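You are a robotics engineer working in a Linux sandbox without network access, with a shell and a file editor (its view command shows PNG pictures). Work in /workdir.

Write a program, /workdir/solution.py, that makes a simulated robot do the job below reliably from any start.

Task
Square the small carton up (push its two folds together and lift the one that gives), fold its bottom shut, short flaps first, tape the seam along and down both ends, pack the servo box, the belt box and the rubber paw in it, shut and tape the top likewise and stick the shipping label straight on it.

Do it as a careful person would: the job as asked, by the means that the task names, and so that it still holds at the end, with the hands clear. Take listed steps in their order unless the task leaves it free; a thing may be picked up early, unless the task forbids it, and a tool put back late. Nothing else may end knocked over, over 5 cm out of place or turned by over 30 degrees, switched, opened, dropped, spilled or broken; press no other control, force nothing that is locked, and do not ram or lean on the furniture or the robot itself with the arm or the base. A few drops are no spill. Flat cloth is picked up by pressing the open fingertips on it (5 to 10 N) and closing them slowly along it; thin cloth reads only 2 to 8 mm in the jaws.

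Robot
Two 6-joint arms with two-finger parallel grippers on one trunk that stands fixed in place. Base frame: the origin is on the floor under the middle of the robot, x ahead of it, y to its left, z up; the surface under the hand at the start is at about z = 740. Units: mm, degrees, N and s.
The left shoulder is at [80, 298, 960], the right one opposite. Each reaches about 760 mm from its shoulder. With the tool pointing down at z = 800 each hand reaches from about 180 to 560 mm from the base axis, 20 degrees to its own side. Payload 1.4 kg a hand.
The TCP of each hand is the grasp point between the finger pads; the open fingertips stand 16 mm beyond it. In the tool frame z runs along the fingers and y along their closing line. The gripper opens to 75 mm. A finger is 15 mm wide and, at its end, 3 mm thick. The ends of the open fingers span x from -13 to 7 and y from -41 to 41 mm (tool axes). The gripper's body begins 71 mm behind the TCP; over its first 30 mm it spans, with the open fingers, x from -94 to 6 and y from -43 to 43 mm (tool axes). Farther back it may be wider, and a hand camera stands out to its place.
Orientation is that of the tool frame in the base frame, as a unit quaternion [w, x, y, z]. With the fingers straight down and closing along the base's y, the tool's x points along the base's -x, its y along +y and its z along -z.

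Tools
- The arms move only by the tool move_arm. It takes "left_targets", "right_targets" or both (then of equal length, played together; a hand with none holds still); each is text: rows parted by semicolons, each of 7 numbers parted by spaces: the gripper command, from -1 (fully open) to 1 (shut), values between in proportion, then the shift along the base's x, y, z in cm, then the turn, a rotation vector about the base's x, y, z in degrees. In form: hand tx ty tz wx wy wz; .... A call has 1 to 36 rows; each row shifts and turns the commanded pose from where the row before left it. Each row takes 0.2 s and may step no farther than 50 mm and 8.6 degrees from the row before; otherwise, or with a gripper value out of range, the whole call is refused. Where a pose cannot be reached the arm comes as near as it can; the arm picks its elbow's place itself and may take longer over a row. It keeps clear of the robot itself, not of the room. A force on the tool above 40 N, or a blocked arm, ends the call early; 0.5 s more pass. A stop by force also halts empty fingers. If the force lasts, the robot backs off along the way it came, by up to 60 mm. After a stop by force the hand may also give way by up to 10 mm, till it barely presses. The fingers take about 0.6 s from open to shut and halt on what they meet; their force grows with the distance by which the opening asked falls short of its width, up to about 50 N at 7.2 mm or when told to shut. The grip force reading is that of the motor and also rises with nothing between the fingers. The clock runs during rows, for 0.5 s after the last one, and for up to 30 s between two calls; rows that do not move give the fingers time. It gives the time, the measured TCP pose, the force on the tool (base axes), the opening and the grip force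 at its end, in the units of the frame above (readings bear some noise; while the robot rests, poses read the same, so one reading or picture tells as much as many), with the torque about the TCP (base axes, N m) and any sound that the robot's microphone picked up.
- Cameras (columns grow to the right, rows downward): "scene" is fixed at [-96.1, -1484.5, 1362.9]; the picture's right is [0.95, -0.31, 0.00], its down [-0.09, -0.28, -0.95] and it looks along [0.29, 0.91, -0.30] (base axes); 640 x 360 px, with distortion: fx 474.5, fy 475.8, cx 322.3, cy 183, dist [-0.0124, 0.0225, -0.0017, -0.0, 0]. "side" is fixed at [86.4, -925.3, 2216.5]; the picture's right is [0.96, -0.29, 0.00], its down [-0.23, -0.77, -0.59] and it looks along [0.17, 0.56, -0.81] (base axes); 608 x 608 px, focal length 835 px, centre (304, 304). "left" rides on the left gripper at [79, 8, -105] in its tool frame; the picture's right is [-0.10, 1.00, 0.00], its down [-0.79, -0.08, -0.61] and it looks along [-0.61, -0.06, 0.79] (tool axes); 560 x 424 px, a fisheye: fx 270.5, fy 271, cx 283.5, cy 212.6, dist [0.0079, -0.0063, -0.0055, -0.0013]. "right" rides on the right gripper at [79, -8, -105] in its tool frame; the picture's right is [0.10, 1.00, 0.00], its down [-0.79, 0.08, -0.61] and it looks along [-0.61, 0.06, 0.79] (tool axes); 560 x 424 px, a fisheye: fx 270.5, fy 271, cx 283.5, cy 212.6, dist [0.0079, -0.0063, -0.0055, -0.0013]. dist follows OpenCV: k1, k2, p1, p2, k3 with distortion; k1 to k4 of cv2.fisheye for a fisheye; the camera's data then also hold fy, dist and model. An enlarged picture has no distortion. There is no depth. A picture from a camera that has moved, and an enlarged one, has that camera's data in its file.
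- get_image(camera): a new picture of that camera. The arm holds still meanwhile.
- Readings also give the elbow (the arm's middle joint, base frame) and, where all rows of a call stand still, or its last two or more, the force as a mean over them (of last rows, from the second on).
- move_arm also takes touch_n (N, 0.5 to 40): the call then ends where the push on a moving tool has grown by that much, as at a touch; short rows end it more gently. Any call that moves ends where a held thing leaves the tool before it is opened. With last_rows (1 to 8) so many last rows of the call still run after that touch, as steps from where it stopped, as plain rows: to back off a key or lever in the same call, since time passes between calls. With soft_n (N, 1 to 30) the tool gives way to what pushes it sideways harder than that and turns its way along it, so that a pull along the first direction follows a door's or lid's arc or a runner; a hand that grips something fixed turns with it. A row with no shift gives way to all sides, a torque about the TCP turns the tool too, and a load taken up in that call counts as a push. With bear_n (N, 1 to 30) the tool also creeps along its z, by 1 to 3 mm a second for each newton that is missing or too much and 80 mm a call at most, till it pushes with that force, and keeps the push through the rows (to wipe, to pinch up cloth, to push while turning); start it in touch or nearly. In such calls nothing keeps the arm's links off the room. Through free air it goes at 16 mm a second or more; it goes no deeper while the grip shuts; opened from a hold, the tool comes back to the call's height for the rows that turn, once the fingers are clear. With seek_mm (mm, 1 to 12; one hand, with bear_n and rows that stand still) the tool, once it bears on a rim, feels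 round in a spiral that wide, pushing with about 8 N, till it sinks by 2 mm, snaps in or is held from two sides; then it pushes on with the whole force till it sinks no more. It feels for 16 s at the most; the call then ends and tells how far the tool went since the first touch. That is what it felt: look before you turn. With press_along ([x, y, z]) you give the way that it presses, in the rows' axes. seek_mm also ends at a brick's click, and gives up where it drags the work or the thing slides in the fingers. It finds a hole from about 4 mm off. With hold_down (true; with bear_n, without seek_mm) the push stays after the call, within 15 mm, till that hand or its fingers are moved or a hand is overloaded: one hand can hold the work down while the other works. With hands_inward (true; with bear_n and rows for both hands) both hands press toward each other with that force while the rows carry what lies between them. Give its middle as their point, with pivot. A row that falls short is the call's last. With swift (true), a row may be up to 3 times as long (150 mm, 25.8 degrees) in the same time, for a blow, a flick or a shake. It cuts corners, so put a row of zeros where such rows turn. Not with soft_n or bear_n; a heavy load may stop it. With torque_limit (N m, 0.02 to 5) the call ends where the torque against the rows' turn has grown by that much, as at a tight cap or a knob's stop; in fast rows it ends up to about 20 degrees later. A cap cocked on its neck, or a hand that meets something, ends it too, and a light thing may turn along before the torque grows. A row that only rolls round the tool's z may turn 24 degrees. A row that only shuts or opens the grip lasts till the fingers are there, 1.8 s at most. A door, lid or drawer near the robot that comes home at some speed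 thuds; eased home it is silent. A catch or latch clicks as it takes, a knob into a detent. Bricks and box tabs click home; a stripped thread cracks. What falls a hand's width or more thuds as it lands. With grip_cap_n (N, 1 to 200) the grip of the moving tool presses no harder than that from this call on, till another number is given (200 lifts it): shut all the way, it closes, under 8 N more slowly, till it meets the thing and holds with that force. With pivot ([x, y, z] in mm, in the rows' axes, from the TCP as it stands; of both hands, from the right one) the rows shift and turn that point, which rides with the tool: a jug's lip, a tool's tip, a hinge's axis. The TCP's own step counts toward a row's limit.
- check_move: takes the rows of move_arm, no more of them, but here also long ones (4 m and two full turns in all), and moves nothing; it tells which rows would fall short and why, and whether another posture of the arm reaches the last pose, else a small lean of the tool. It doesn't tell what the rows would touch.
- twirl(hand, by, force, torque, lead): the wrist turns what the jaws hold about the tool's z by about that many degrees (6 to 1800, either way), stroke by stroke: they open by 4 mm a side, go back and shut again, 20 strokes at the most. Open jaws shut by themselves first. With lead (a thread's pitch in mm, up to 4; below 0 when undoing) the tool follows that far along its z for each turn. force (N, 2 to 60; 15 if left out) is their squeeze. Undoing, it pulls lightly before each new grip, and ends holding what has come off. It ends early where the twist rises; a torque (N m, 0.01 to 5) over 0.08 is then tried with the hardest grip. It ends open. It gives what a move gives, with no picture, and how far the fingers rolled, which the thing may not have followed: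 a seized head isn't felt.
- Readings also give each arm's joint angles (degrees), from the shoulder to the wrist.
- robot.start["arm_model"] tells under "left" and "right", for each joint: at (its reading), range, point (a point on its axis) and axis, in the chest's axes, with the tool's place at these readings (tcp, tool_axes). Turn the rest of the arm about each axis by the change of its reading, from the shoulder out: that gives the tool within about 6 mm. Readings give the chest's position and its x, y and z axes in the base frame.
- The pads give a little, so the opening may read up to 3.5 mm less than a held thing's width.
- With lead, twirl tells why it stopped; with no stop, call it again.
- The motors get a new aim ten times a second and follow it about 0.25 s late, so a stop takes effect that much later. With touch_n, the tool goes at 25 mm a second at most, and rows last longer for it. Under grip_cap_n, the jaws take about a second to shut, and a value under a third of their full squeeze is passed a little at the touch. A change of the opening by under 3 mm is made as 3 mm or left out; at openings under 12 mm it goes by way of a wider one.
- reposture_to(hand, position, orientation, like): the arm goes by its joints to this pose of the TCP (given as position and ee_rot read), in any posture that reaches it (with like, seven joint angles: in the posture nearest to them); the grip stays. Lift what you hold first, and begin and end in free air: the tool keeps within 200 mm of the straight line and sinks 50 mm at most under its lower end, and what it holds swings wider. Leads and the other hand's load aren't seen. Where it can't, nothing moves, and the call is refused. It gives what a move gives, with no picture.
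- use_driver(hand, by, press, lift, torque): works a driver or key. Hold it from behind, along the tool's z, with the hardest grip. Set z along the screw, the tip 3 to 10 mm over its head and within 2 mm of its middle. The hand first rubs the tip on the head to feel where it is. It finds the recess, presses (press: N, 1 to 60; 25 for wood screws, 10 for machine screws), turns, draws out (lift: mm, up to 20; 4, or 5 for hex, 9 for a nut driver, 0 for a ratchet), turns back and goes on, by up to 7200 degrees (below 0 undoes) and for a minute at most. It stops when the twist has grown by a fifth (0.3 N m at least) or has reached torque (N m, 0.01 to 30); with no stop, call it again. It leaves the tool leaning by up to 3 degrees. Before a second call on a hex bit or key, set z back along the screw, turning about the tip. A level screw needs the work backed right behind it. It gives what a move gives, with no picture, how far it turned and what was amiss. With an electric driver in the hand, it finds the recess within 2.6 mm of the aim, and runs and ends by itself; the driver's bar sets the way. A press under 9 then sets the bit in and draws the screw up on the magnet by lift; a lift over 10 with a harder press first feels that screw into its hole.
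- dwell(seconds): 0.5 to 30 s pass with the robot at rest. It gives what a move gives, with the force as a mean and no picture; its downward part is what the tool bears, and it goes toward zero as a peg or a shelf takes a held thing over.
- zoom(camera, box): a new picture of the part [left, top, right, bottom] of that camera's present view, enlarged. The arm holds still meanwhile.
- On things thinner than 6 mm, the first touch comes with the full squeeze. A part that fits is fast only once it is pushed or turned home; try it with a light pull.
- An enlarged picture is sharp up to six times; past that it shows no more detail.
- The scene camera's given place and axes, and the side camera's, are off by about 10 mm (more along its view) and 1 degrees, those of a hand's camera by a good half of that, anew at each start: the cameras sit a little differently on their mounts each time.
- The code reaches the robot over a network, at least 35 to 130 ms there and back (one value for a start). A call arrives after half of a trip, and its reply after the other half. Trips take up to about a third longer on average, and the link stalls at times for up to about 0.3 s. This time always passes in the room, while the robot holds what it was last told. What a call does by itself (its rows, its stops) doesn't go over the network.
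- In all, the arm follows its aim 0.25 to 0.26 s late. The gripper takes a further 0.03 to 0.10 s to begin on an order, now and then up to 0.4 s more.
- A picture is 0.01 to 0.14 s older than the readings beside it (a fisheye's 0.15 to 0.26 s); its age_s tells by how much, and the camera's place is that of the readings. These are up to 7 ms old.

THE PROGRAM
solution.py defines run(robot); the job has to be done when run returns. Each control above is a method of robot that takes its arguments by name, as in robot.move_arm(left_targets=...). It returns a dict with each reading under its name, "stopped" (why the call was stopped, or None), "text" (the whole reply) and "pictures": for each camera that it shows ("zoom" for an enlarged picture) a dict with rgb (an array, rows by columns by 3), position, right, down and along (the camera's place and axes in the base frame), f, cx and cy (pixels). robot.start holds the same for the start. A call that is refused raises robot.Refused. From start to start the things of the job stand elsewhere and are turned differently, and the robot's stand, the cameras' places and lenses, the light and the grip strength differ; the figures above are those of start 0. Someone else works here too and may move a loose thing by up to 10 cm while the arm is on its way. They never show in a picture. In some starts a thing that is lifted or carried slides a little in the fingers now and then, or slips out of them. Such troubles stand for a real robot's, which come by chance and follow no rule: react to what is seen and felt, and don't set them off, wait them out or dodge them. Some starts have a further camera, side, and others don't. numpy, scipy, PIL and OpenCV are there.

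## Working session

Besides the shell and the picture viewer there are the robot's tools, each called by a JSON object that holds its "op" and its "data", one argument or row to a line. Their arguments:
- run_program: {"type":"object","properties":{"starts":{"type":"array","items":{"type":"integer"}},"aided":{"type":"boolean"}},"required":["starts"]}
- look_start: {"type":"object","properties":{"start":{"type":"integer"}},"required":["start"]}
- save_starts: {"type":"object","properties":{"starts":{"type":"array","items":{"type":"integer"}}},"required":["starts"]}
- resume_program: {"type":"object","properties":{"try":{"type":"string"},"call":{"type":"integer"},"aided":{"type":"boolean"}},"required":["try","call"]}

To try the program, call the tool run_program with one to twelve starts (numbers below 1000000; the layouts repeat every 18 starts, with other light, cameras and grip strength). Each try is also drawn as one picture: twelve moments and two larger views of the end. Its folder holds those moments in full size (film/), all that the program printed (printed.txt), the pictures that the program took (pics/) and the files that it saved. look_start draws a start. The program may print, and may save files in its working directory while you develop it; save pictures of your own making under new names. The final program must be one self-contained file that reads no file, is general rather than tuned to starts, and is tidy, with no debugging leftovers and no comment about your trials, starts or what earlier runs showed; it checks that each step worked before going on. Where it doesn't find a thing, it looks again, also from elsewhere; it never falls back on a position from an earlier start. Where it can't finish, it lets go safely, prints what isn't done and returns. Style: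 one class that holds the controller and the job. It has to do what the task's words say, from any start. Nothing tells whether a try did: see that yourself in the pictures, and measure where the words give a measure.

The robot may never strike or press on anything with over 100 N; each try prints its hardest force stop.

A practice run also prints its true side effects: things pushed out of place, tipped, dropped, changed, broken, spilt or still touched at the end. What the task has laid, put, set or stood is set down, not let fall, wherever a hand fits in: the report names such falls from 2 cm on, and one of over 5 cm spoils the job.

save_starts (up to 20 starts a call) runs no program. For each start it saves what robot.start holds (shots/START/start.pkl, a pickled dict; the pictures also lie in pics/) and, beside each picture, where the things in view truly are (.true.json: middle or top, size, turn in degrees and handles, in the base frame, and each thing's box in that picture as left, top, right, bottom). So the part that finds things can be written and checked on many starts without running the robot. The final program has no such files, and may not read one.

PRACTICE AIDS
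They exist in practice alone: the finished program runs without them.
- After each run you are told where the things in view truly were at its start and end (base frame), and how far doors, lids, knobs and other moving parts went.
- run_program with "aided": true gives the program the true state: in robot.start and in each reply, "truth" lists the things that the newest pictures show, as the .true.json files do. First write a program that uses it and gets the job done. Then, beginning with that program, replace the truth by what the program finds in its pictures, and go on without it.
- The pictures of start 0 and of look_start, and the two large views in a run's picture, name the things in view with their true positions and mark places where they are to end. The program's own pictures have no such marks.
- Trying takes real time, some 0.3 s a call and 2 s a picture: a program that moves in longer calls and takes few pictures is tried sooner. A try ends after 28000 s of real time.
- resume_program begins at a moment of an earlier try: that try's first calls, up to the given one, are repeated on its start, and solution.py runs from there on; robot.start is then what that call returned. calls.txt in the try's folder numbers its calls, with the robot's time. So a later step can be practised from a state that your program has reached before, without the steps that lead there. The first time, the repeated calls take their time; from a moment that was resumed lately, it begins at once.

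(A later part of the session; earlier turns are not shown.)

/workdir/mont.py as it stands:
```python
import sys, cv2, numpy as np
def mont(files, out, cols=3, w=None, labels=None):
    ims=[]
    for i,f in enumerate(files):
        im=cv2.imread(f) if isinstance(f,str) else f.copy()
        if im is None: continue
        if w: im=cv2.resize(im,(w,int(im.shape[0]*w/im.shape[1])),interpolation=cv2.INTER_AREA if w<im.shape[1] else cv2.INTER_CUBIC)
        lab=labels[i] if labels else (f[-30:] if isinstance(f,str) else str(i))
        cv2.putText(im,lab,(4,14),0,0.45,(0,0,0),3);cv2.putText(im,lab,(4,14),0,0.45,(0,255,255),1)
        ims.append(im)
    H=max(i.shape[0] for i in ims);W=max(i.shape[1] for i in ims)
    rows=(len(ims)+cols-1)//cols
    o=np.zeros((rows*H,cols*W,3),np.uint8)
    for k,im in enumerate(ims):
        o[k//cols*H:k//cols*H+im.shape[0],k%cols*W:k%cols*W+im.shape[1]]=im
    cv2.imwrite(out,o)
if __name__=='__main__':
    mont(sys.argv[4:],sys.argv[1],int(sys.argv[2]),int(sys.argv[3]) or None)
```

View /workdir/v/a.png

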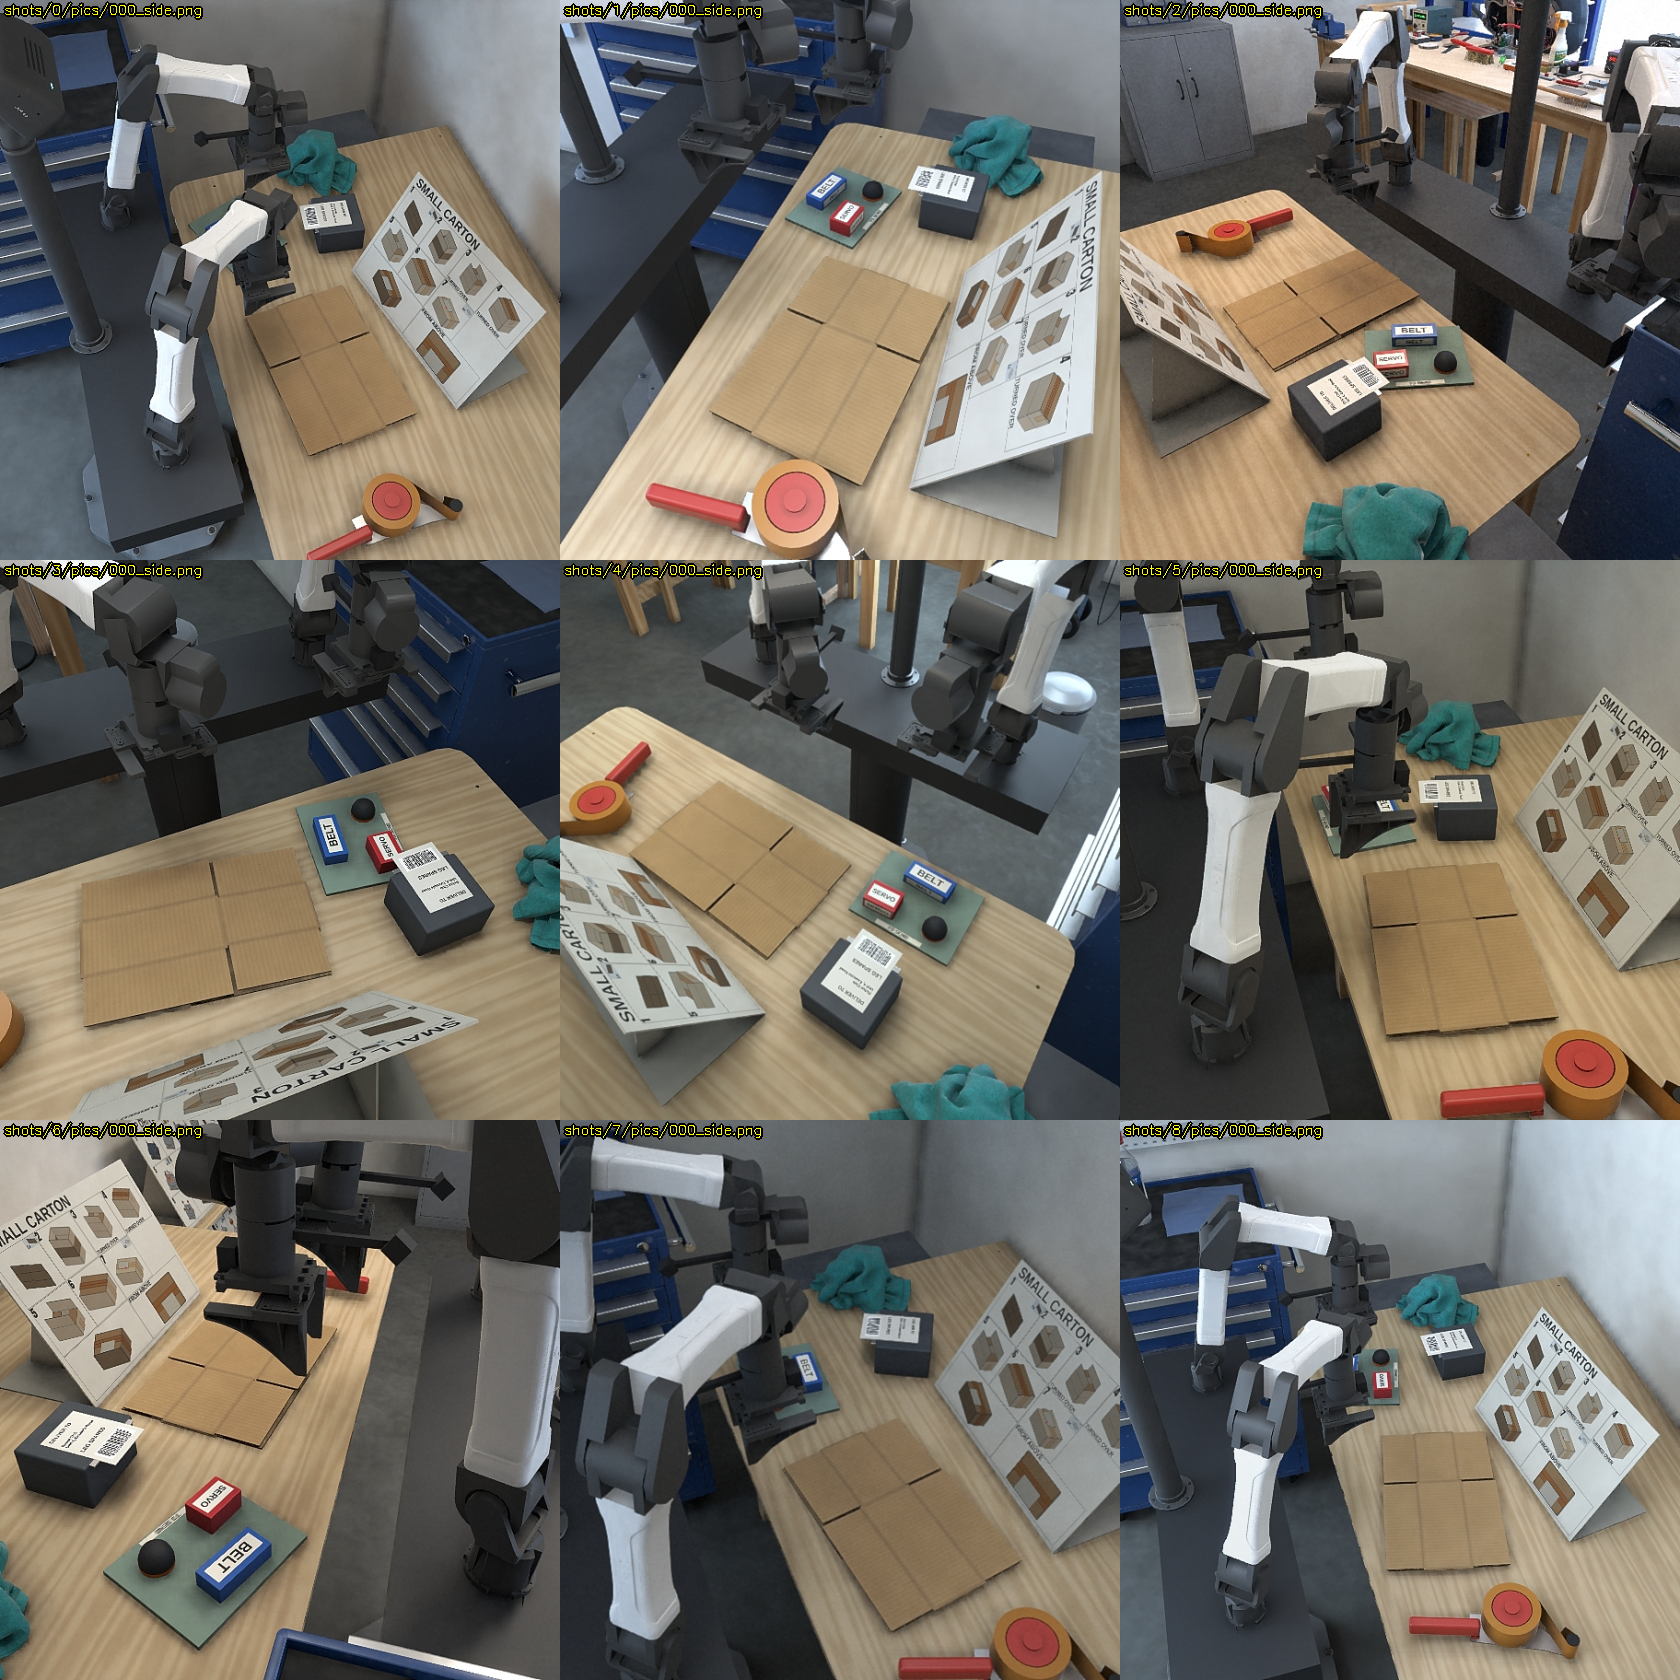

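View /workdir/v/b.png

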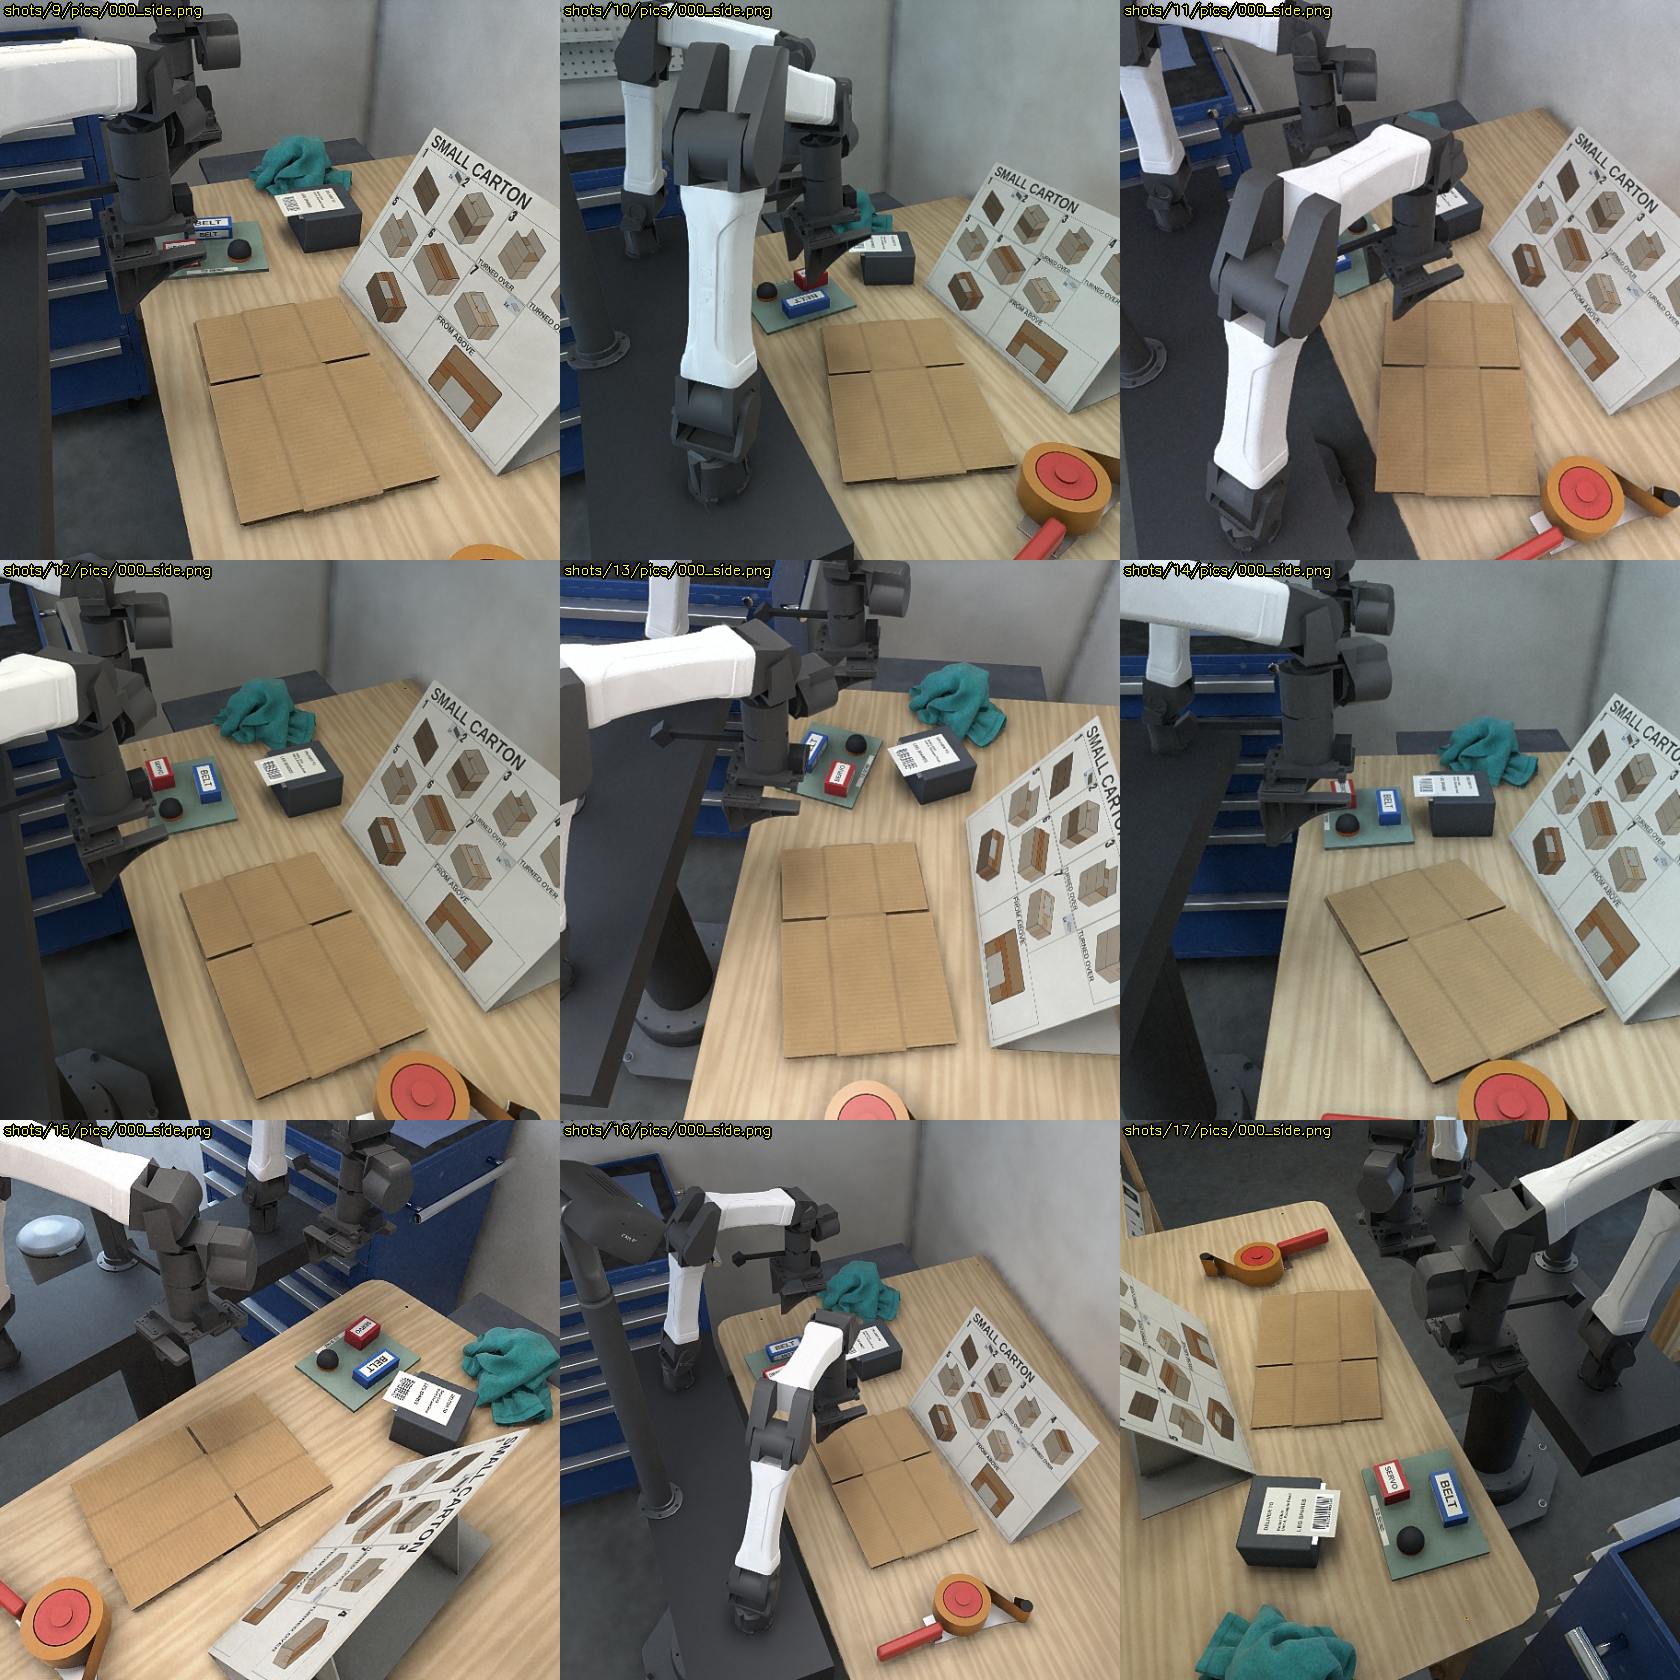

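```bash
cd /workdir; cat > solution.py <<'EOF'
import numpy as np, json
def run(robot):
    print(robot.start.keys())
    print([a for a in dir(robot) if not a.startswith('_')])
    print(json.dumps(robot.start.get('truth'),default=str))
    r=robot.zoom(camera='side', box=[375,180,608,450]); print(r['text'])
    r=robot.zoom(camera='side', box=[380,200,510,330])
    r=robot.zoom(camera='side', box=[460,260,590,390])
    r=robot.zoom(camera='side', box=[410,310,540,440])
    r=robot.zoom(camera='side', box=[330,490,510,608])
    r=robot.zoom(camera='side', box=[310,190,410,290])
    r=robot.zoom(camera='scene', box=[325,230,465,310])
    r=robot.zoom(camera='scene', box=[280,190,410,270])
    r=robot.zoom(camera='scene', box=[315,155,385,205])
    print(json.dumps(r.get('truth'),default=str))
    print({k:v for k,v in r['pictures']['zoom'].items() if k!='rgb'}, r['pictures']['zoom']['rgb'].shape)
EOF
```

```text
(no output)
```

{"op": "run_program", "data": {
  "starts": [0],
  "aided": true
}}

```text
start 0: the program ran to its end; ended at 1 s after 9 calls; force stops 0; side effects: none; picture: runs/002_start0/film.png
truly, at the start (base frame, mm): small carton middle [419.0, -71.0, 742.0], turned -84.0 degrees; servo box middle [389.0, 236.0, 764.0], turned 114.0 degrees; small carton inside top [377.0, -75.0, 818.0], turned -84.0 degrees; belt box middle [294.0, 255.0, 761.0], turned 109.0 degrees; rubber paw middle [350.0, 333.0, 764.0], turned -69.0 degrees; shipping label middle [541.0, 209.0, 815.0], turned -98.0 degrees; order board middle [335.0, 271.0, 744.0], turned 111.0 degrees; small carton left bottom flap middle [334.0, -45.0, 748.0], turned to 0.0 degrees (shut 90.0, open 0.0); small carton front bottom flap middle [333.0, -80.0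, 742.0], turned to 0.0 degrees (shut 90.0, open 0.0); small carton left wall middle [416.0, -36.0, 748.0], turned to 2.0 degrees (shut 90.0, open 0.0); small carton back bottom flap middle [348.0, -229.0, 751.0], turned to 0.0 degrees (shut 90.0, open 0.0); label feeder middle [567.0, 205.0, 777.0], turned -98.0 degrees; small carton right bottom flap middle [356.0, -264.0, 744.0], turned to -0.0 degrees (shut 90.0, open 0.0); small carton back wall middle [434.0, -221.0, 751.0], turned to 178.0 degrees (shut 90.0, open 0.0); small carton left top flap middle [498.0, -28.0, 748.0], turned to 0.0 degrees (shut 90.0, open 0.0); small carton front top flap middle [505.0, -63.0, 742.0], turned to 0.0 degrees (shut 90.0, open 0.0)
truly, at the end (base frame, mm): small carton middle [419.0, -71.0, 742.0], turned -84.0 degrees; servo box middle [389.0, 236.0, 764.0], turned 114.0 degrees; small carton inside top [377.0, -75.0, 818.0], turned -84.0 degrees; belt box middle [294.0, 255.0, 761.0], turned 109.0 degrees; rubber paw middle [350.0, 333.0, 764.0], turned -69.0 degrees; shipping label middle [541.0, 209.0, 815.0], turned -98.0 degrees; order board middle [335.0, 271.0, 744.0], turned 111.0 degrees; small carton left bottom flap middle [334.0, -45.0, 748.0], turned to 0.0 degrees (shut 90.0, open 0.0); small carton front bottom flap middle [333.0, -80.0, 742.0], turned to 0.0 degrees (shut 90.0, open 0.0); small carton left wall middle [416.0, -36.0, 748.0], turned to 2.0 degrees (shut 90.0, open 0.0); small carton back bottom flap middle [348.0, -229.0, 751.0], turned to 0.0 degrees (shut 90.0, open 0.0); label feeder middle [567.0, 205.0, 777.0], turned -98.0 degrees; small carton right bottom flap middle [356.0, -264.0, 744.0], turned to -0.0 degrees (shut 90.0,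 open 0.0); small carton back wall middle [434.0, -221.0, 751.0], turned to 178.0 degrees (shut 90.0, open 0.0); small carton left top flap middle [498.0, -28.0, 748.0], turned to 0.0 degrees (shut 90.0, open 0.0); small carton front top flap middle [505.0, -63.0, 742.0], turned to 0.0 degrees (shut 90.0, open 0.0)
truly, parts that move: small carton left bottom flap turns from 90 (shut) to 0 (open) degrees: 0 at the start, 0 to 0 on the way, 0 at the end; small carton front bottom flap turns from 90 (shut) to 0 (open) degrees: 0 at the start, 0 to 0 on the way, 0 at the end; small carton left wall turns from 90 (shut) to 0 (open) degrees: 2 at the start, 2 to 2 on the way, 2 at the end; small carton back bottom flap turns from 90 (shut) to 0 (open) degrees: 0 at the start, 0 to 0 on the way, 0 at the end; small carton right bottom flap turns from 90 (shut) to 0 (open) degrees: -0 at the start, -0 to -0 on the way, -0 at the end; small carton back wall turns from 90 (shut) to 0 (open) degrees: 178 at the start, 178 to 178 on the way, 178 at the end; small carton left top flap turns from 90 (shut) to 0 (open) degrees: 0 at the start, 0 to 0 on the way, 0 at the end; small carton front top flap turns from 90 (shut) to 0 (open) degrees: 0 at the start, 0 to 0 on the way, 0 at the end
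e": [44.0, 44.0, 33.0], "yaw": -69.0, "tilt": 0, "foot_top_z": [748.0, 781.0]}, {"name": "shipping label", "centre": [541.0, 209.0, 815.0], "size": [76.0, 114.0, 0.0], "yaw": -98.0, "tilt": 0, "foot_top_z": [814.0, 816.0]}, {"name": "order board", "centre": [335.0, 271.0, 744.0], "size": [200.0, 160.0, 8.0], "yaw": 111.0, "tilt": 0, "foot_top_z": [740.0, 748.0]}, {"name": "small carton left bottom flap", "centre": [334.0, -45.0, 748.0], "handles": [[307.0, -71.0, 749.0]], "moves": "turns", "axis": [0.1, -0.99, 0.03], "pivot": [372.0, -41.0, 748.0], "now": 0.0, "shut_open": [90.0, 0.0]}, {"name": "small carton front bottom flap", "centre": [333.0, -80.0, 742.0], "handles": [[300.0, -47.0, 742.0]], "moves": "turns", "axis": [-0.1, 1.0, 0.0], "pivot": [371.0, -76.0, 742.0], "now": 0.0, "shut_open": [90.0, 0.0]}, {"name": "small carton left wall", "centre": [416.0, -36.0, 748.0], "moves": "turns", "axis": [-1.0, -0.1, 0.0], "pivot": [423.0, -111.0, 749.0], "now": 2.0, "shut_open": [90.0, 0.0]}, {"name": "small carton back bottom flap", "centre": [348.0, -229.0, 751.0], "handles": [[322.0, -267.0, 751.0]], "moves": "turns", "axis": [0.1, -1.0, 0.0], "pivot": [386.0, -225.0, 751.0], "now": 0.0, "shut_open": [90.0, 0.0]}, {"name": "label feeder", "centre": [567.0, 205.0, 777.0], "size": [120.0, 118.0, 75.0], "yaw": -98.0, "tilt": 0, "foot_top_z": [740.0, 815.0]}, {"name": "small carton right bottom flap", "centre": [356.0, -264.0, 744.0], "handles": [[324.0, -243.0, 744.0]], "moves": "turns", "axis": [-0.1, 0.99, -0.03], "pivot": [394.0, -260.0, 744.0], "now": -0.0, "shut_open": [90.0, 0.0]}, {"name": "small carton back wall", "centre": [434.0, -221.0, 751.0], "moves": "turns", "axis": [-1.0, -0.1, 0.0], "pivot": [445.0, -330.0, 749.0], "now": 178.0, "shut_open": [90.0, 0.0]},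 {"name": "small carton left top flap", "centre": [498.0, -28.0, 748.0], "handles": [[528.0, -25.0, 748.0]], "moves": "turns", "axis": [-0.1, 0.99, -0.03], "pivot": [460.0, -32.0, 748.0], "now": 0.0, "shut_open": [90.0, 0.0]}, {"name": "small carton front top flap", "centre": [505.0, -63.0, 742.0], "handles": [[535.0, -60.0, 742.0]], "moves": "turns", "axis": [0.1, -1.0, 0.0], "pivot": [467.0, -67.0, 742.0], "now": 0.0, "shut_open": [90.0, 0.0]}]
{'position': array([  -96.1, -1484.5,  1362.9]), 'right': array([ 0.952, -0.306,  0.   ]), 'down': array([-0.0909, -0.2827, -0.9549]), 'along': array([ 0.2922,  0.9091, -0.297 ]), 'f': 3405.7, 'cx': 120.8, 'cy': 200.5, 'age_s': 0.078} (358, 640, 3)
```

```bash
cd /workdir; ls runs/002_start0 runs/002_start0/*/; cat runs/002_start0/calls.txt; head -c 1500 runs/002_start0/printed.txt; python3 mont.py v/a.png 3 620 runs/002_start0/pics/*zoom*.png
```

```text
runs/002_start0:
calls.txt
film
film.png
pics
printed.txt
solution.py

runs/002_start0/film/:
00_0s.png
01_0s.png
02_0s.png
03_0s.png
04_0s.png
05_0s.png
06_1s.png
07_1s.png
08_1s.png
09_1s.png
10_1s.png
11_1s.png

runs/002_start0/pics/:
000_left.json
000_left.png
000_right.json
000_right.png
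000_scene.json
000_scene.png
000_side.json
000_side.png
001_zoom.json
001_zoom.png
002_zoom.json
002_zoom.png
003_zoom.json
003_zoom.png
004_zoom.json
004_zoom.png
005_zoom.json
005_zoom.png
006_zoom.json
006_zoom.png
007_zoom.json
007_zoom.png
008_zoom.json
008_zoom.png
009_zoom.json
009_zoom.png
1 0.1 s zoom
2 0.2 s zoom
3 0.4 s zoom
4 0.5 s zoom
5 0.6 s zoom
6 0.8 s zoom
7 0.9 s zoom
8 1.1 s zoom
9 1.2 s zoom
dict_keys(['stopped', 'text', 'time', 'left_position', 'left_ee_rot', 'left_wrist_force', 'left_moment', 'left_width', 'left_finger_force', 'left_joint angles', 'left_elbow', 'right_position', 'right_ee_rot', 'right_wrist_force', 'right_moment', 'right_width', 'right_finger_force', 'right_joint angles', 'right_elbow', 'chest position', 'chest axes', 'truth', 'pictures', 'arm_model'])
['Refused', 'start']
[{"name": "small carton", "centre": [419.0, -71.0, 742.0], "size": [220.0, 96.0, 4.0], "yaw": -84.0, "tilt": 0, "foot_top_z": [740.0, 743.0]}, {"name": "servo box", "centre": [389.0, 236.0, 764.0], "size": [62.0, 44.0, 32.0], "yaw": 114.0, "tilt": 0, "foot_top_z": [748.0, 780.0]}, {"name": "small carton inside", "top": [377.0, -75.0, 818.0], "size": [208.0, 138.0], "yaw": -84.0}, {"name": "belt box", "centre": [294.0, 255.0, 761.0], "size": [90.0, 40.0, 26.0], "yaw": 109.0, "tilt": 0, "foot_top_z": [748.0, 774.0]}, {"name": "rubber paw", "centre": [350.0, 333.0, 764.0], "size": [44.0, 44.0, 33.0], "yaw": -69.0, "tilt": 0, "foot_top_z": [748.0, 781.0]}, {"name": "shipping label", "centre": [541.0, 209.0, 815.0], "size": [76.0, 114.0, 0.0], "yaw": -98.0, "tilt": 0, "foot_top_z": [814.0, 816.0]}, {"name": "order board", "centre": [335.0, 271.0, 744.0], "size": [200.0, 160.0, 8.0], "yaw": 111.0, "tilt": 0, "foot_top_z": [740.0, 748.0]}, {"name": "small carton left bottom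 flap", "centre": [334.0, -45.0, 748.0], "handles": [[307.0, -71.0, 749.0]], "moves": "turns", "axis": [0.1, -0
```

View /workdir/v/a.png

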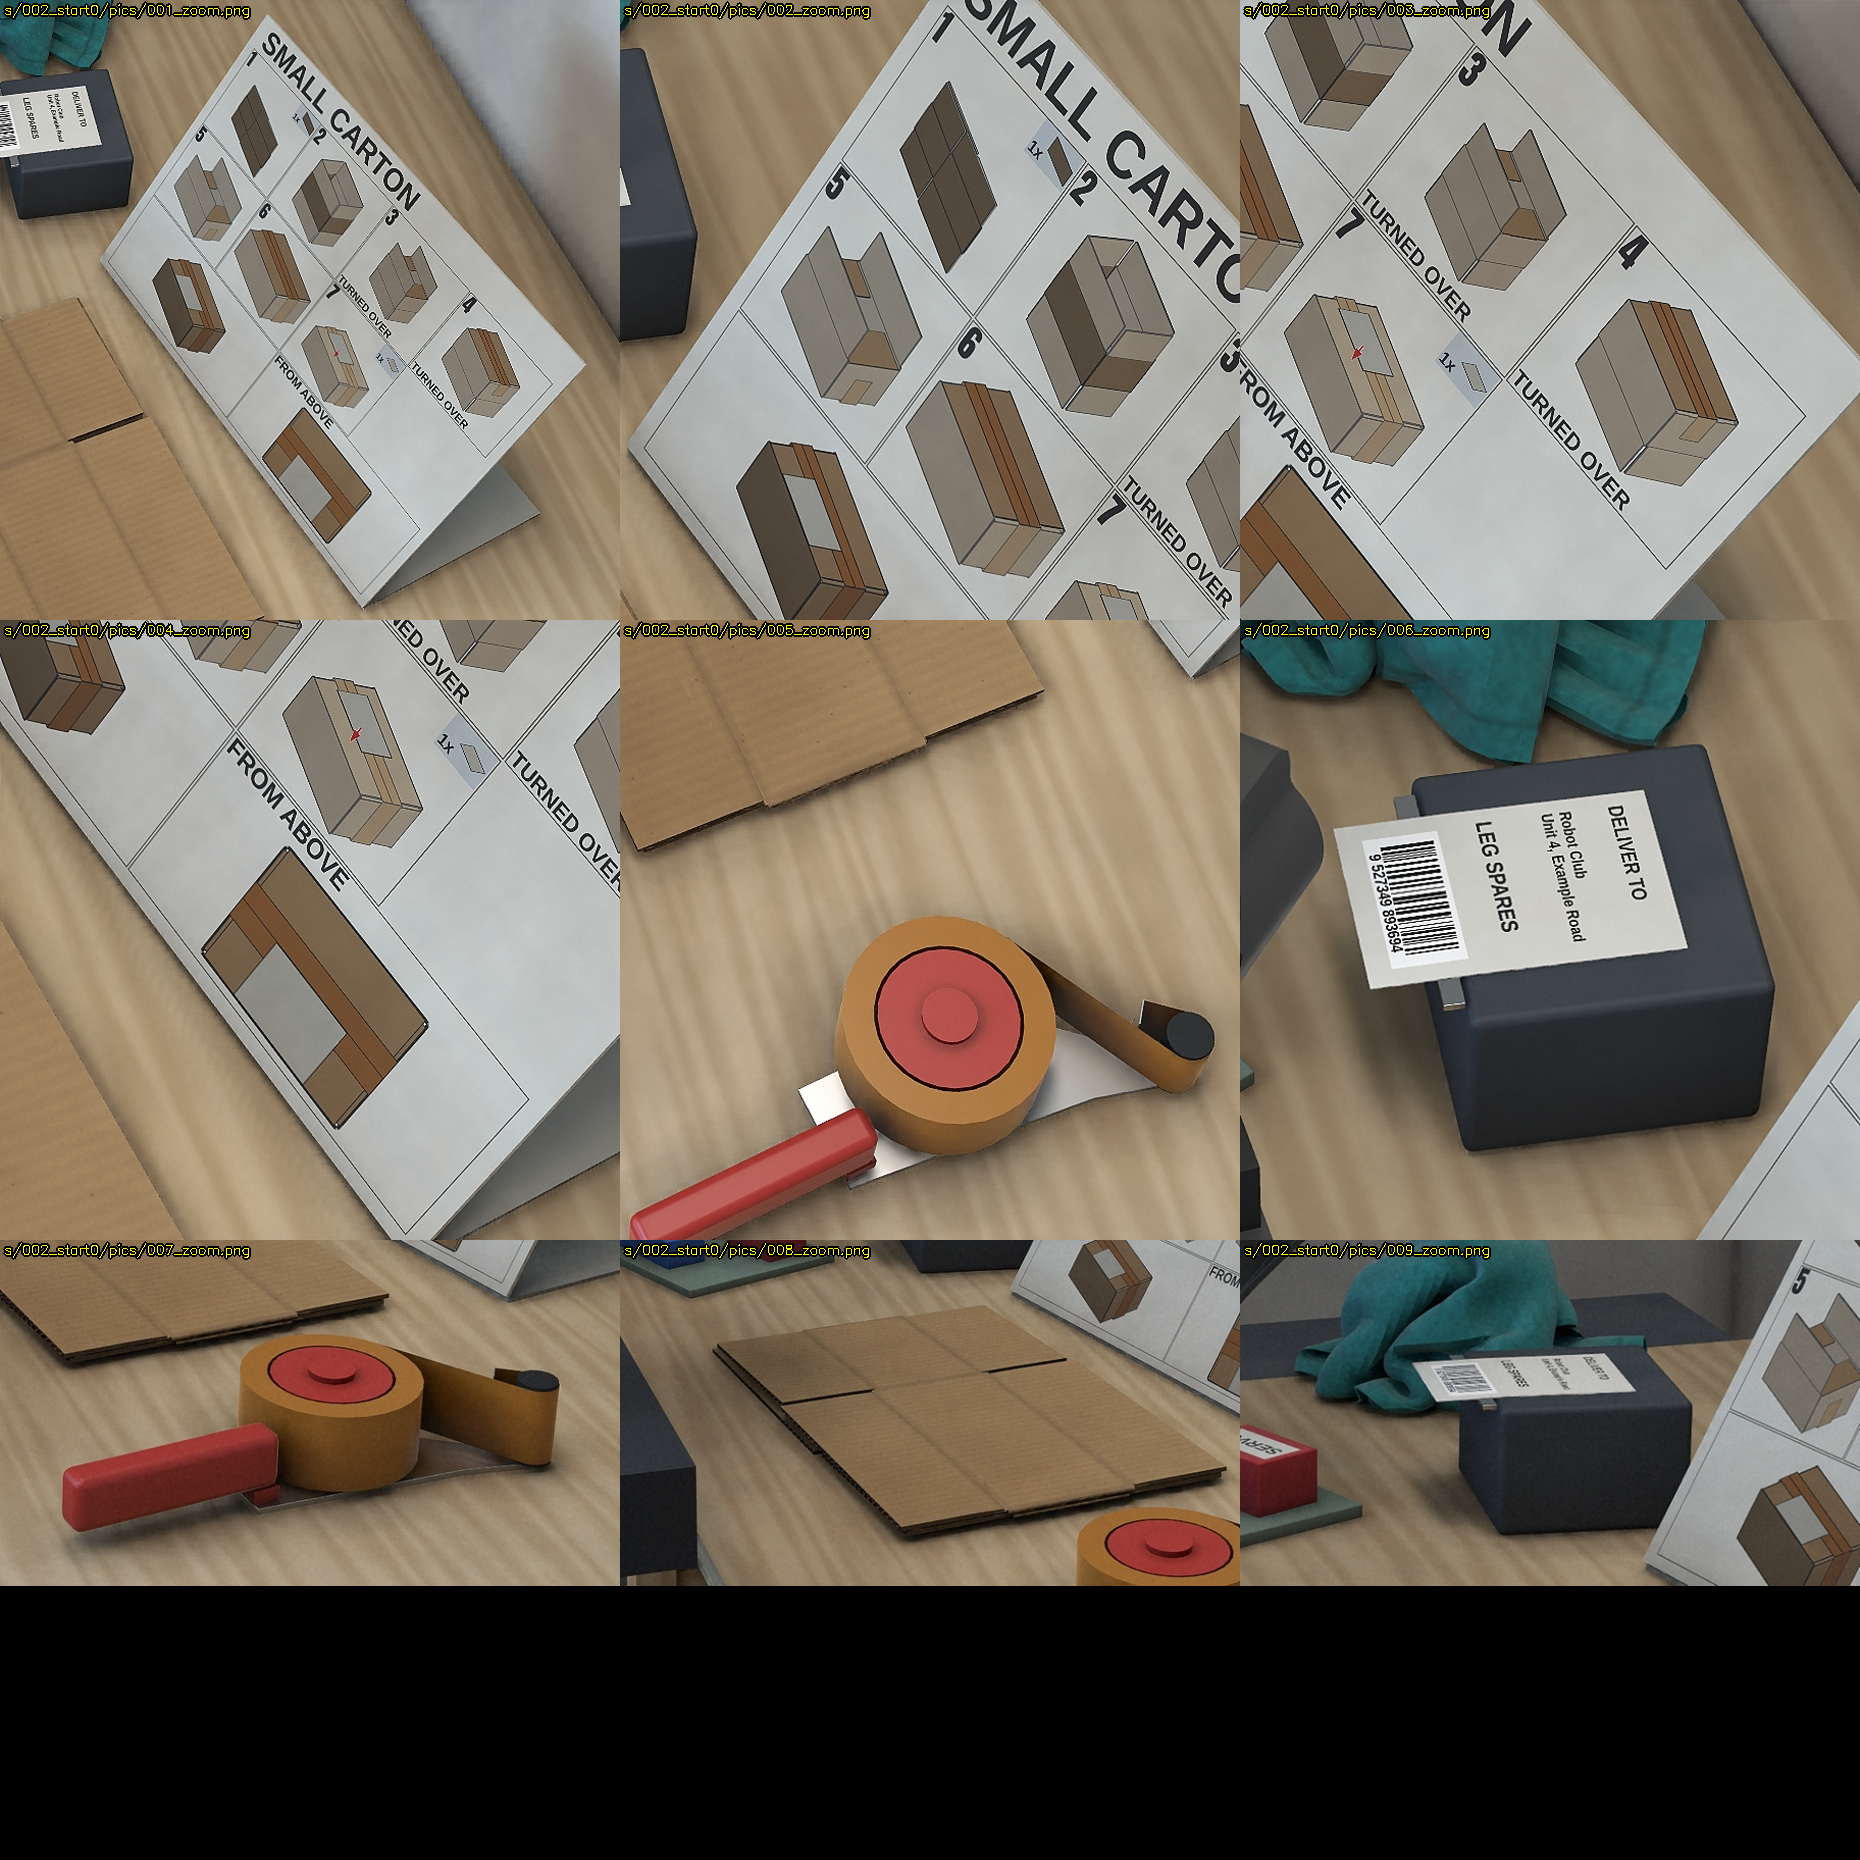

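```bash
cd /workdir; python3 mont.py v/a.png 4 480 shots/{0,1,2,3,4,5,6,7,8,9,10,11,12,13,14,15,16,17}/pics/000_scene.png; python3 - <<'EOF'
import pickle, numpy as np
for s in range(18):
    d=pickle.load(open(f'/workdir/shots/{s}/start.pkl','rb'))
    p=d['pictures']['scene']
    print(s,p['position'],p['f'],p['rgb'].shape,d['left_position'],d['right_position'],d['right_ee_rot'],d['chest position'], d['pictures']['left']['f'],d['pictures']['left']['rgb'].shape)
EOF
```

```text
0 [  -96.1 -1484.5  1362.9] 474.5 (360, 640, 3) [357.9, 265.6, 956.6] [267.3, -56.8, 956.9] [0.003, -0.001, 1.0, -0.001] [-0.1, -0.0, 959.9] 270.5 (424, 560, 3)
1 [ 143.9 -845.8 1188.8] 474.5 (360, 640, 3) [341.9, 199.5, 956.9] [261.4, -74.7, 1006.4] [-0.001, -0.002, 1.0, 0.003] [-0.0, -0.2, 959.9] 270.5 (424, 560, 3)
2 [ 239.4 -748.6 1211. ] 468.5 (360, 640, 3) [242.3, 485.6, 1008.6] [310.9, -119.5, 956.9] [0.0, -0.003, 1.0, -0.001] [0.0, 0.0, 960.0] 270.5 (424, 560, 3)
3 [ 215.   776.7 1141.1] 474.5 (360, 640, 3) [310.1, 245.6, 983.3] [324.0, -79.2, 957.3] [0.002, -0.003, 1.0, 0.003] [0.1, -0.1, 960.0] 270.5 (424, 560, 3)
4 [ 108.4  840.9 1228.7] 474.5 (360, 640, 3) [282.0, 272.7, 1004.1] [273.7, -5.4, 957.1] [0.003, -0.002, 1.0, 0.0] [-0.0, 0.2, 960.0] 270.5 (424, 560, 3)
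5 [ 612.5  163.2 1733.5] 474.5 (360, 640, 3) [289.9, 266.0, 1006.4] [267.9, -45.7, 957.4] [-0.001, -0.002, 1.0, 0.006] [0.2, 0.0, 960.1] 270.5 (424, 560, 3)
6 [ 114.5 -806.6 1111.6] 474.5 (360, 640, 3) [288.7, 169.0, 1008.8] [268.3, -53.5, 1000.6] [0.003, -0.002, 1.0, -0.002] [-0.1, 0.0, 960.0] 270.5 (424, 560, 3)
7 [ 213.9 -796.3 1053.8] 474.5 (360, 640, 3) [328.7, 220.3, 977.4] [267.0, -69.1, 998.4] [0.008, -0.002, 1.0, 0.005] [-0.2, -0.0, 960.0] 270.5 (424, 560, 3)
8 [ 292.1 -234.3 1720.8] 360.0 (360, 640, 3) [338.2, 261.6, 957.3] [272.4, 2.0, 957.0] [-0.001, -0.002, 1.0, 0.003] [-0.0, -0.1, 960.1] 270.5 (424, 560, 3)
9 [ 118.5 -274.5 2020.7] 474.5 (360, 640, 3) [361.2, 284.0, 956.5] [272.0, 1.5, 957.8] [-0.001, -0.002, 1.0, 0.004] [0.0, 0.1, 960.1] 270.5 (424, 560, 3)
10 [ 161.   756.3 1103. ] 474.5 (360, 640, 3) [295.4, 159.2, 984.3] [266.9, -54.2, 957.1] [0.0, -0.002, 1.0, -0.006] [-0.2, 0.1, 960.1] 270.5 (424, 560, 3)
11 [ 696.1   -8.3 1695.6] 409.9 (360, 640, 3) [287.9, 167.9, 983.9] [320.9, -92.6, 957.7] [0.003, 0.0, 1.0, 0.007] [0.1, 0.1, 960.0] 270.5 (424, 560, 3)
12 [-210.9 -971.3 1192.2] 474.5 (360, 640, 3) [326.3, 225.1, 956.3] [267.5, -54.9, 956.8] [0.002, -0.001, 1.0, 0.0] [0.1, -0.2, 959.9] 270.5 (424, 560, 3)
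13 [ 142.6 -817.4 1090.1] 474.5 (360, 640, 3) [369.9, 237.9, 957.3] [270.4, -35.2, 957.3] [0.0, 0.0, 1.0, 0.006] [-0.1, -0.1, 960.1] 270.5 (424, 560, 3)
14 [ -138.9 -1075.6  1138.4] 474.5 (360, 640, 3) [330.0, 218.8, 956.3] [313.3, -112.4, 957.5] [0.001, -0.002, 1.0, 0.005] [0.1, 0.0, 959.9] 270.5 (424, 560, 3)
15 [  157.  -1160.1  1199.9] 474.5 (360, 640, 3) [310.2, 245.4, 956.7] [322.7, -88.0, 957.1] [0.003, -0.003, 1.0, -0.002] [0.1, -0.2, 960.0] 270.5 (424, 560, 3)
16 [ 396.6 -125.7 1762. ] 306.7 (360, 640, 3) [326.6, 382.0, 957.5] [271.4, 15.0, 958.2] [0.0, -0.002, 1.0, 0.005] [0.1, 0.1, 960.0] 270.5 (424, 560, 3)
17 [ 272.6 -235.5 1714.2] 376.9 (360, 640, 3) [269.0, 284.8, 956.1] [272.8, -15.6, 956.6] [0.003, -0.002, 1.0, -0.002] [-0.1, 0.1, 960.2] 270.5 (424, 560, 3)
```

View /workdir/v/a.png

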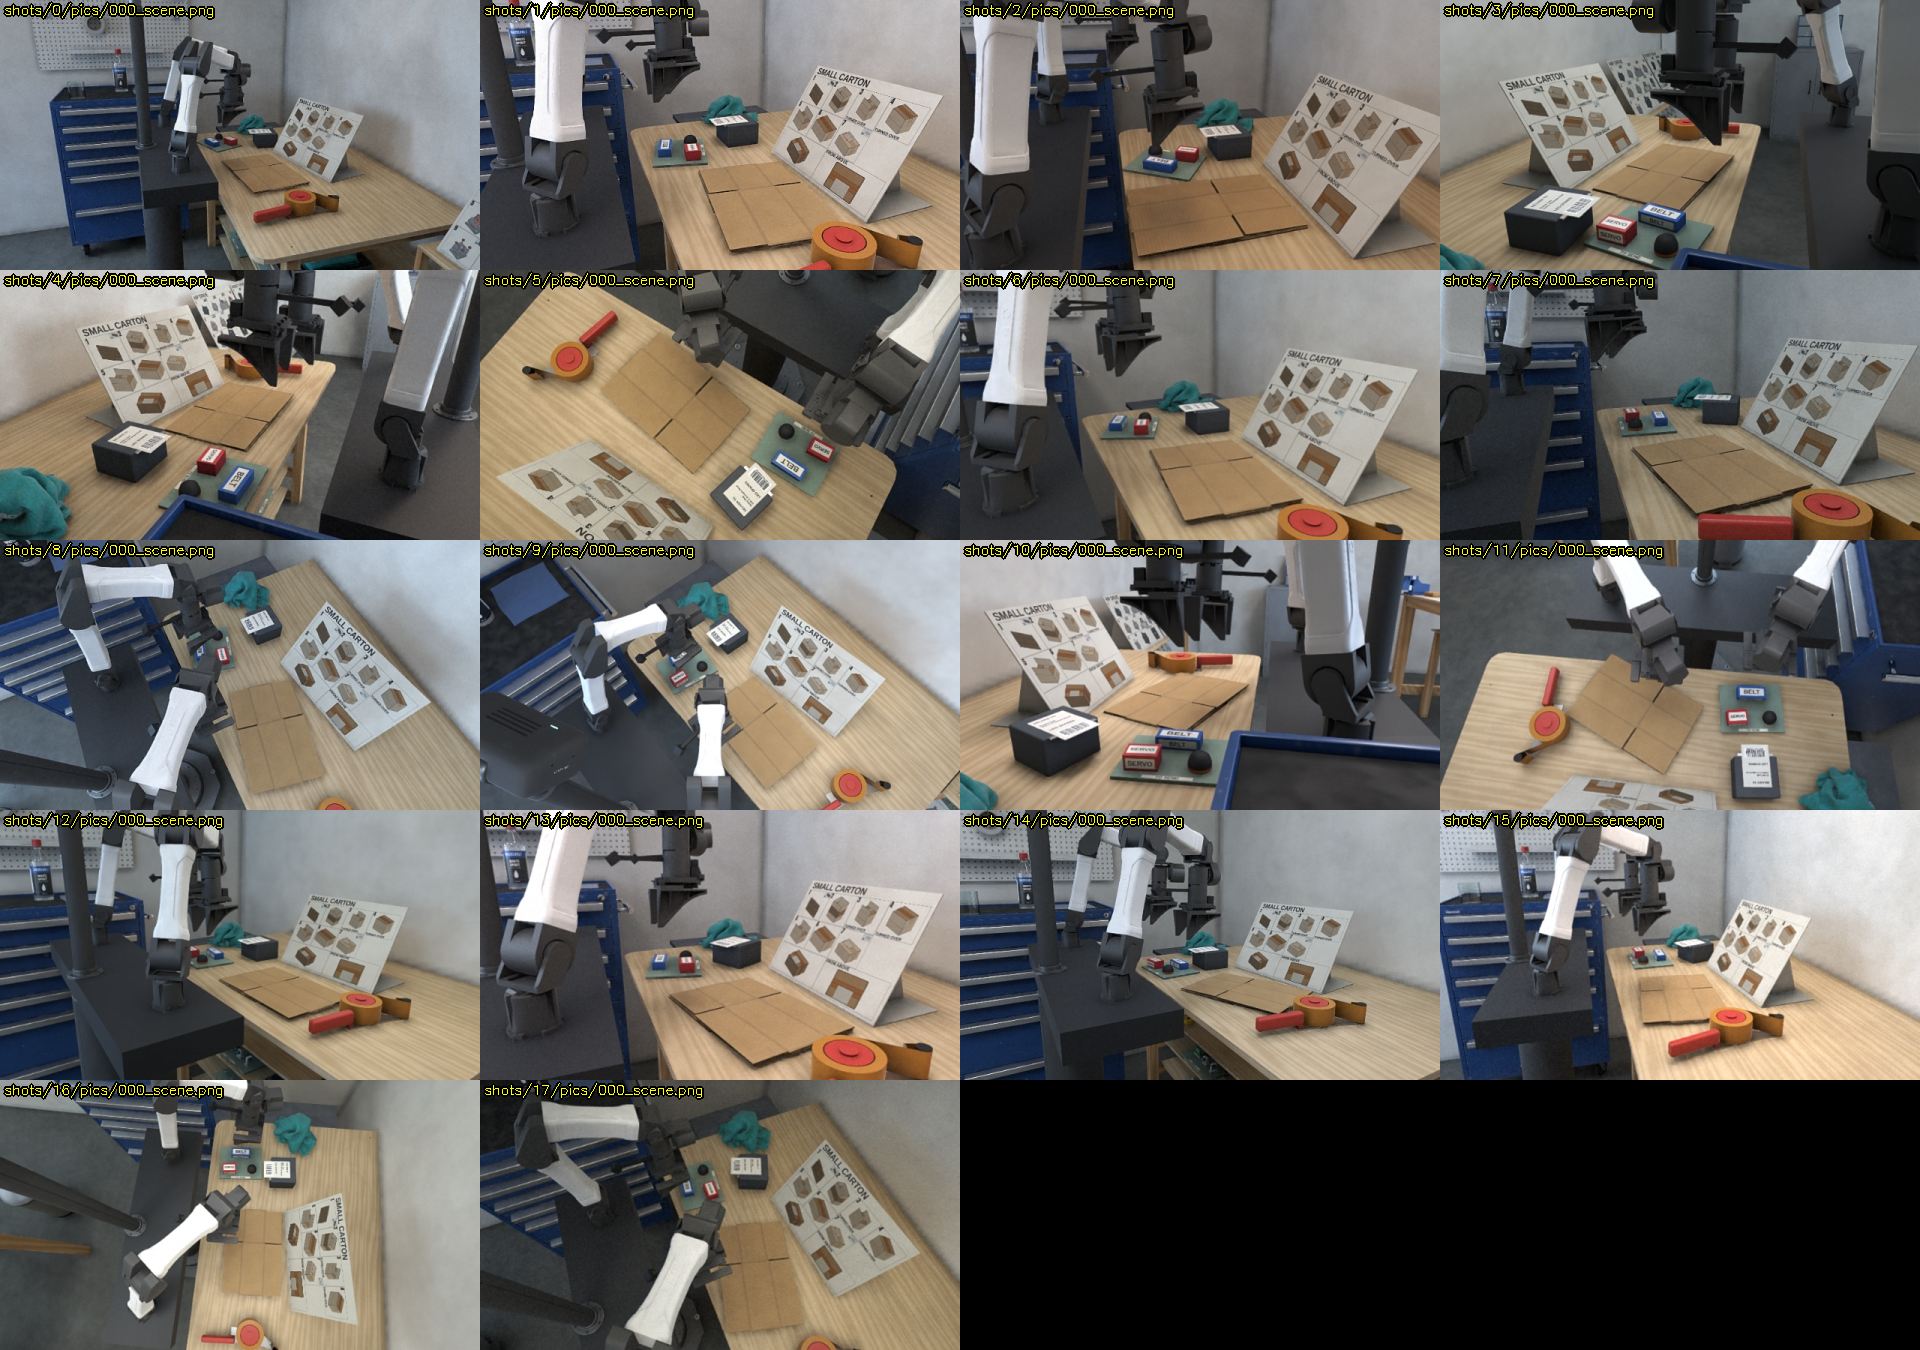

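```bash
cd /workdir; cat > solution.py <<'EOF'
import numpy as np, json, time
def run(robot):
    def show(tag,r):
        print(tag, r['time'], r['stopped'], r['right_position'], r['right_ee_rot'], r['right_wrist_force'], r['right_joint angles'], list(r.get('pictures',{}).keys()))
    show('start',robot.start)
    r=robot.move_arm(right_targets='-1 0 0 0 0 0 0'); show('zero',r); print(r['text'])
    r=robot.move_arm(right_targets='-1 0 0 0 0 0 0'); show('zero',r)
    r=robot.move_arm(right_targets='-1 0 0 3 0 0 0'); show('up30',r)
    for i in range(3):
        r=robot.move_arm(right_targets='-1 0 0 0 0 0 0'); show('zero',r)
    r=robot.move_arm(right_targets=';'.join(['-1 1 -4 0 0 0 0']*10)); show('+100,-400',r)
    for i in range(3):
        r=robot.move_arm(right_targets='-1 0 0 0 0 0 0'); show('zero',r)
    for i in range(5):
        r=robot.move_arm(right_targets='-1 0.2 0 0 0 0 0'); show('+2x',r)
    for i in range(5):
        r=robot.move_arm(right_targets='-1 0 0 -0.2 0 0 0'); show('-2z',r)
    for i in range(5):
        r=robot.move_arm(right_targets='-1 0 0 0.2 0 0 0'); show('+2z',r)
    for i in range(5):
        r=robot.move_arm(right_targets='-1 0 0.2 0 0 0 0'); show('+2y',r)
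    r=robot.dwell(seconds=2); show('dwell',r)
    r=robot.get_image(camera='right'); show('img',r); print(r['text']); print([t['name'] for t in r['truth']])
    r=robot.check_move(right_targets='-1 40 0 0 0 0 0'); print(r)
    r=robot.zoom(camera='right',box=[180,100,400,300]); print(json.dumps(r['truth']))
    r=robot.zoom(camera='scene',box=[220,100,400,300]); print([t['name'] for t in r['truth']])
EOF
```

```text
(no output)
```

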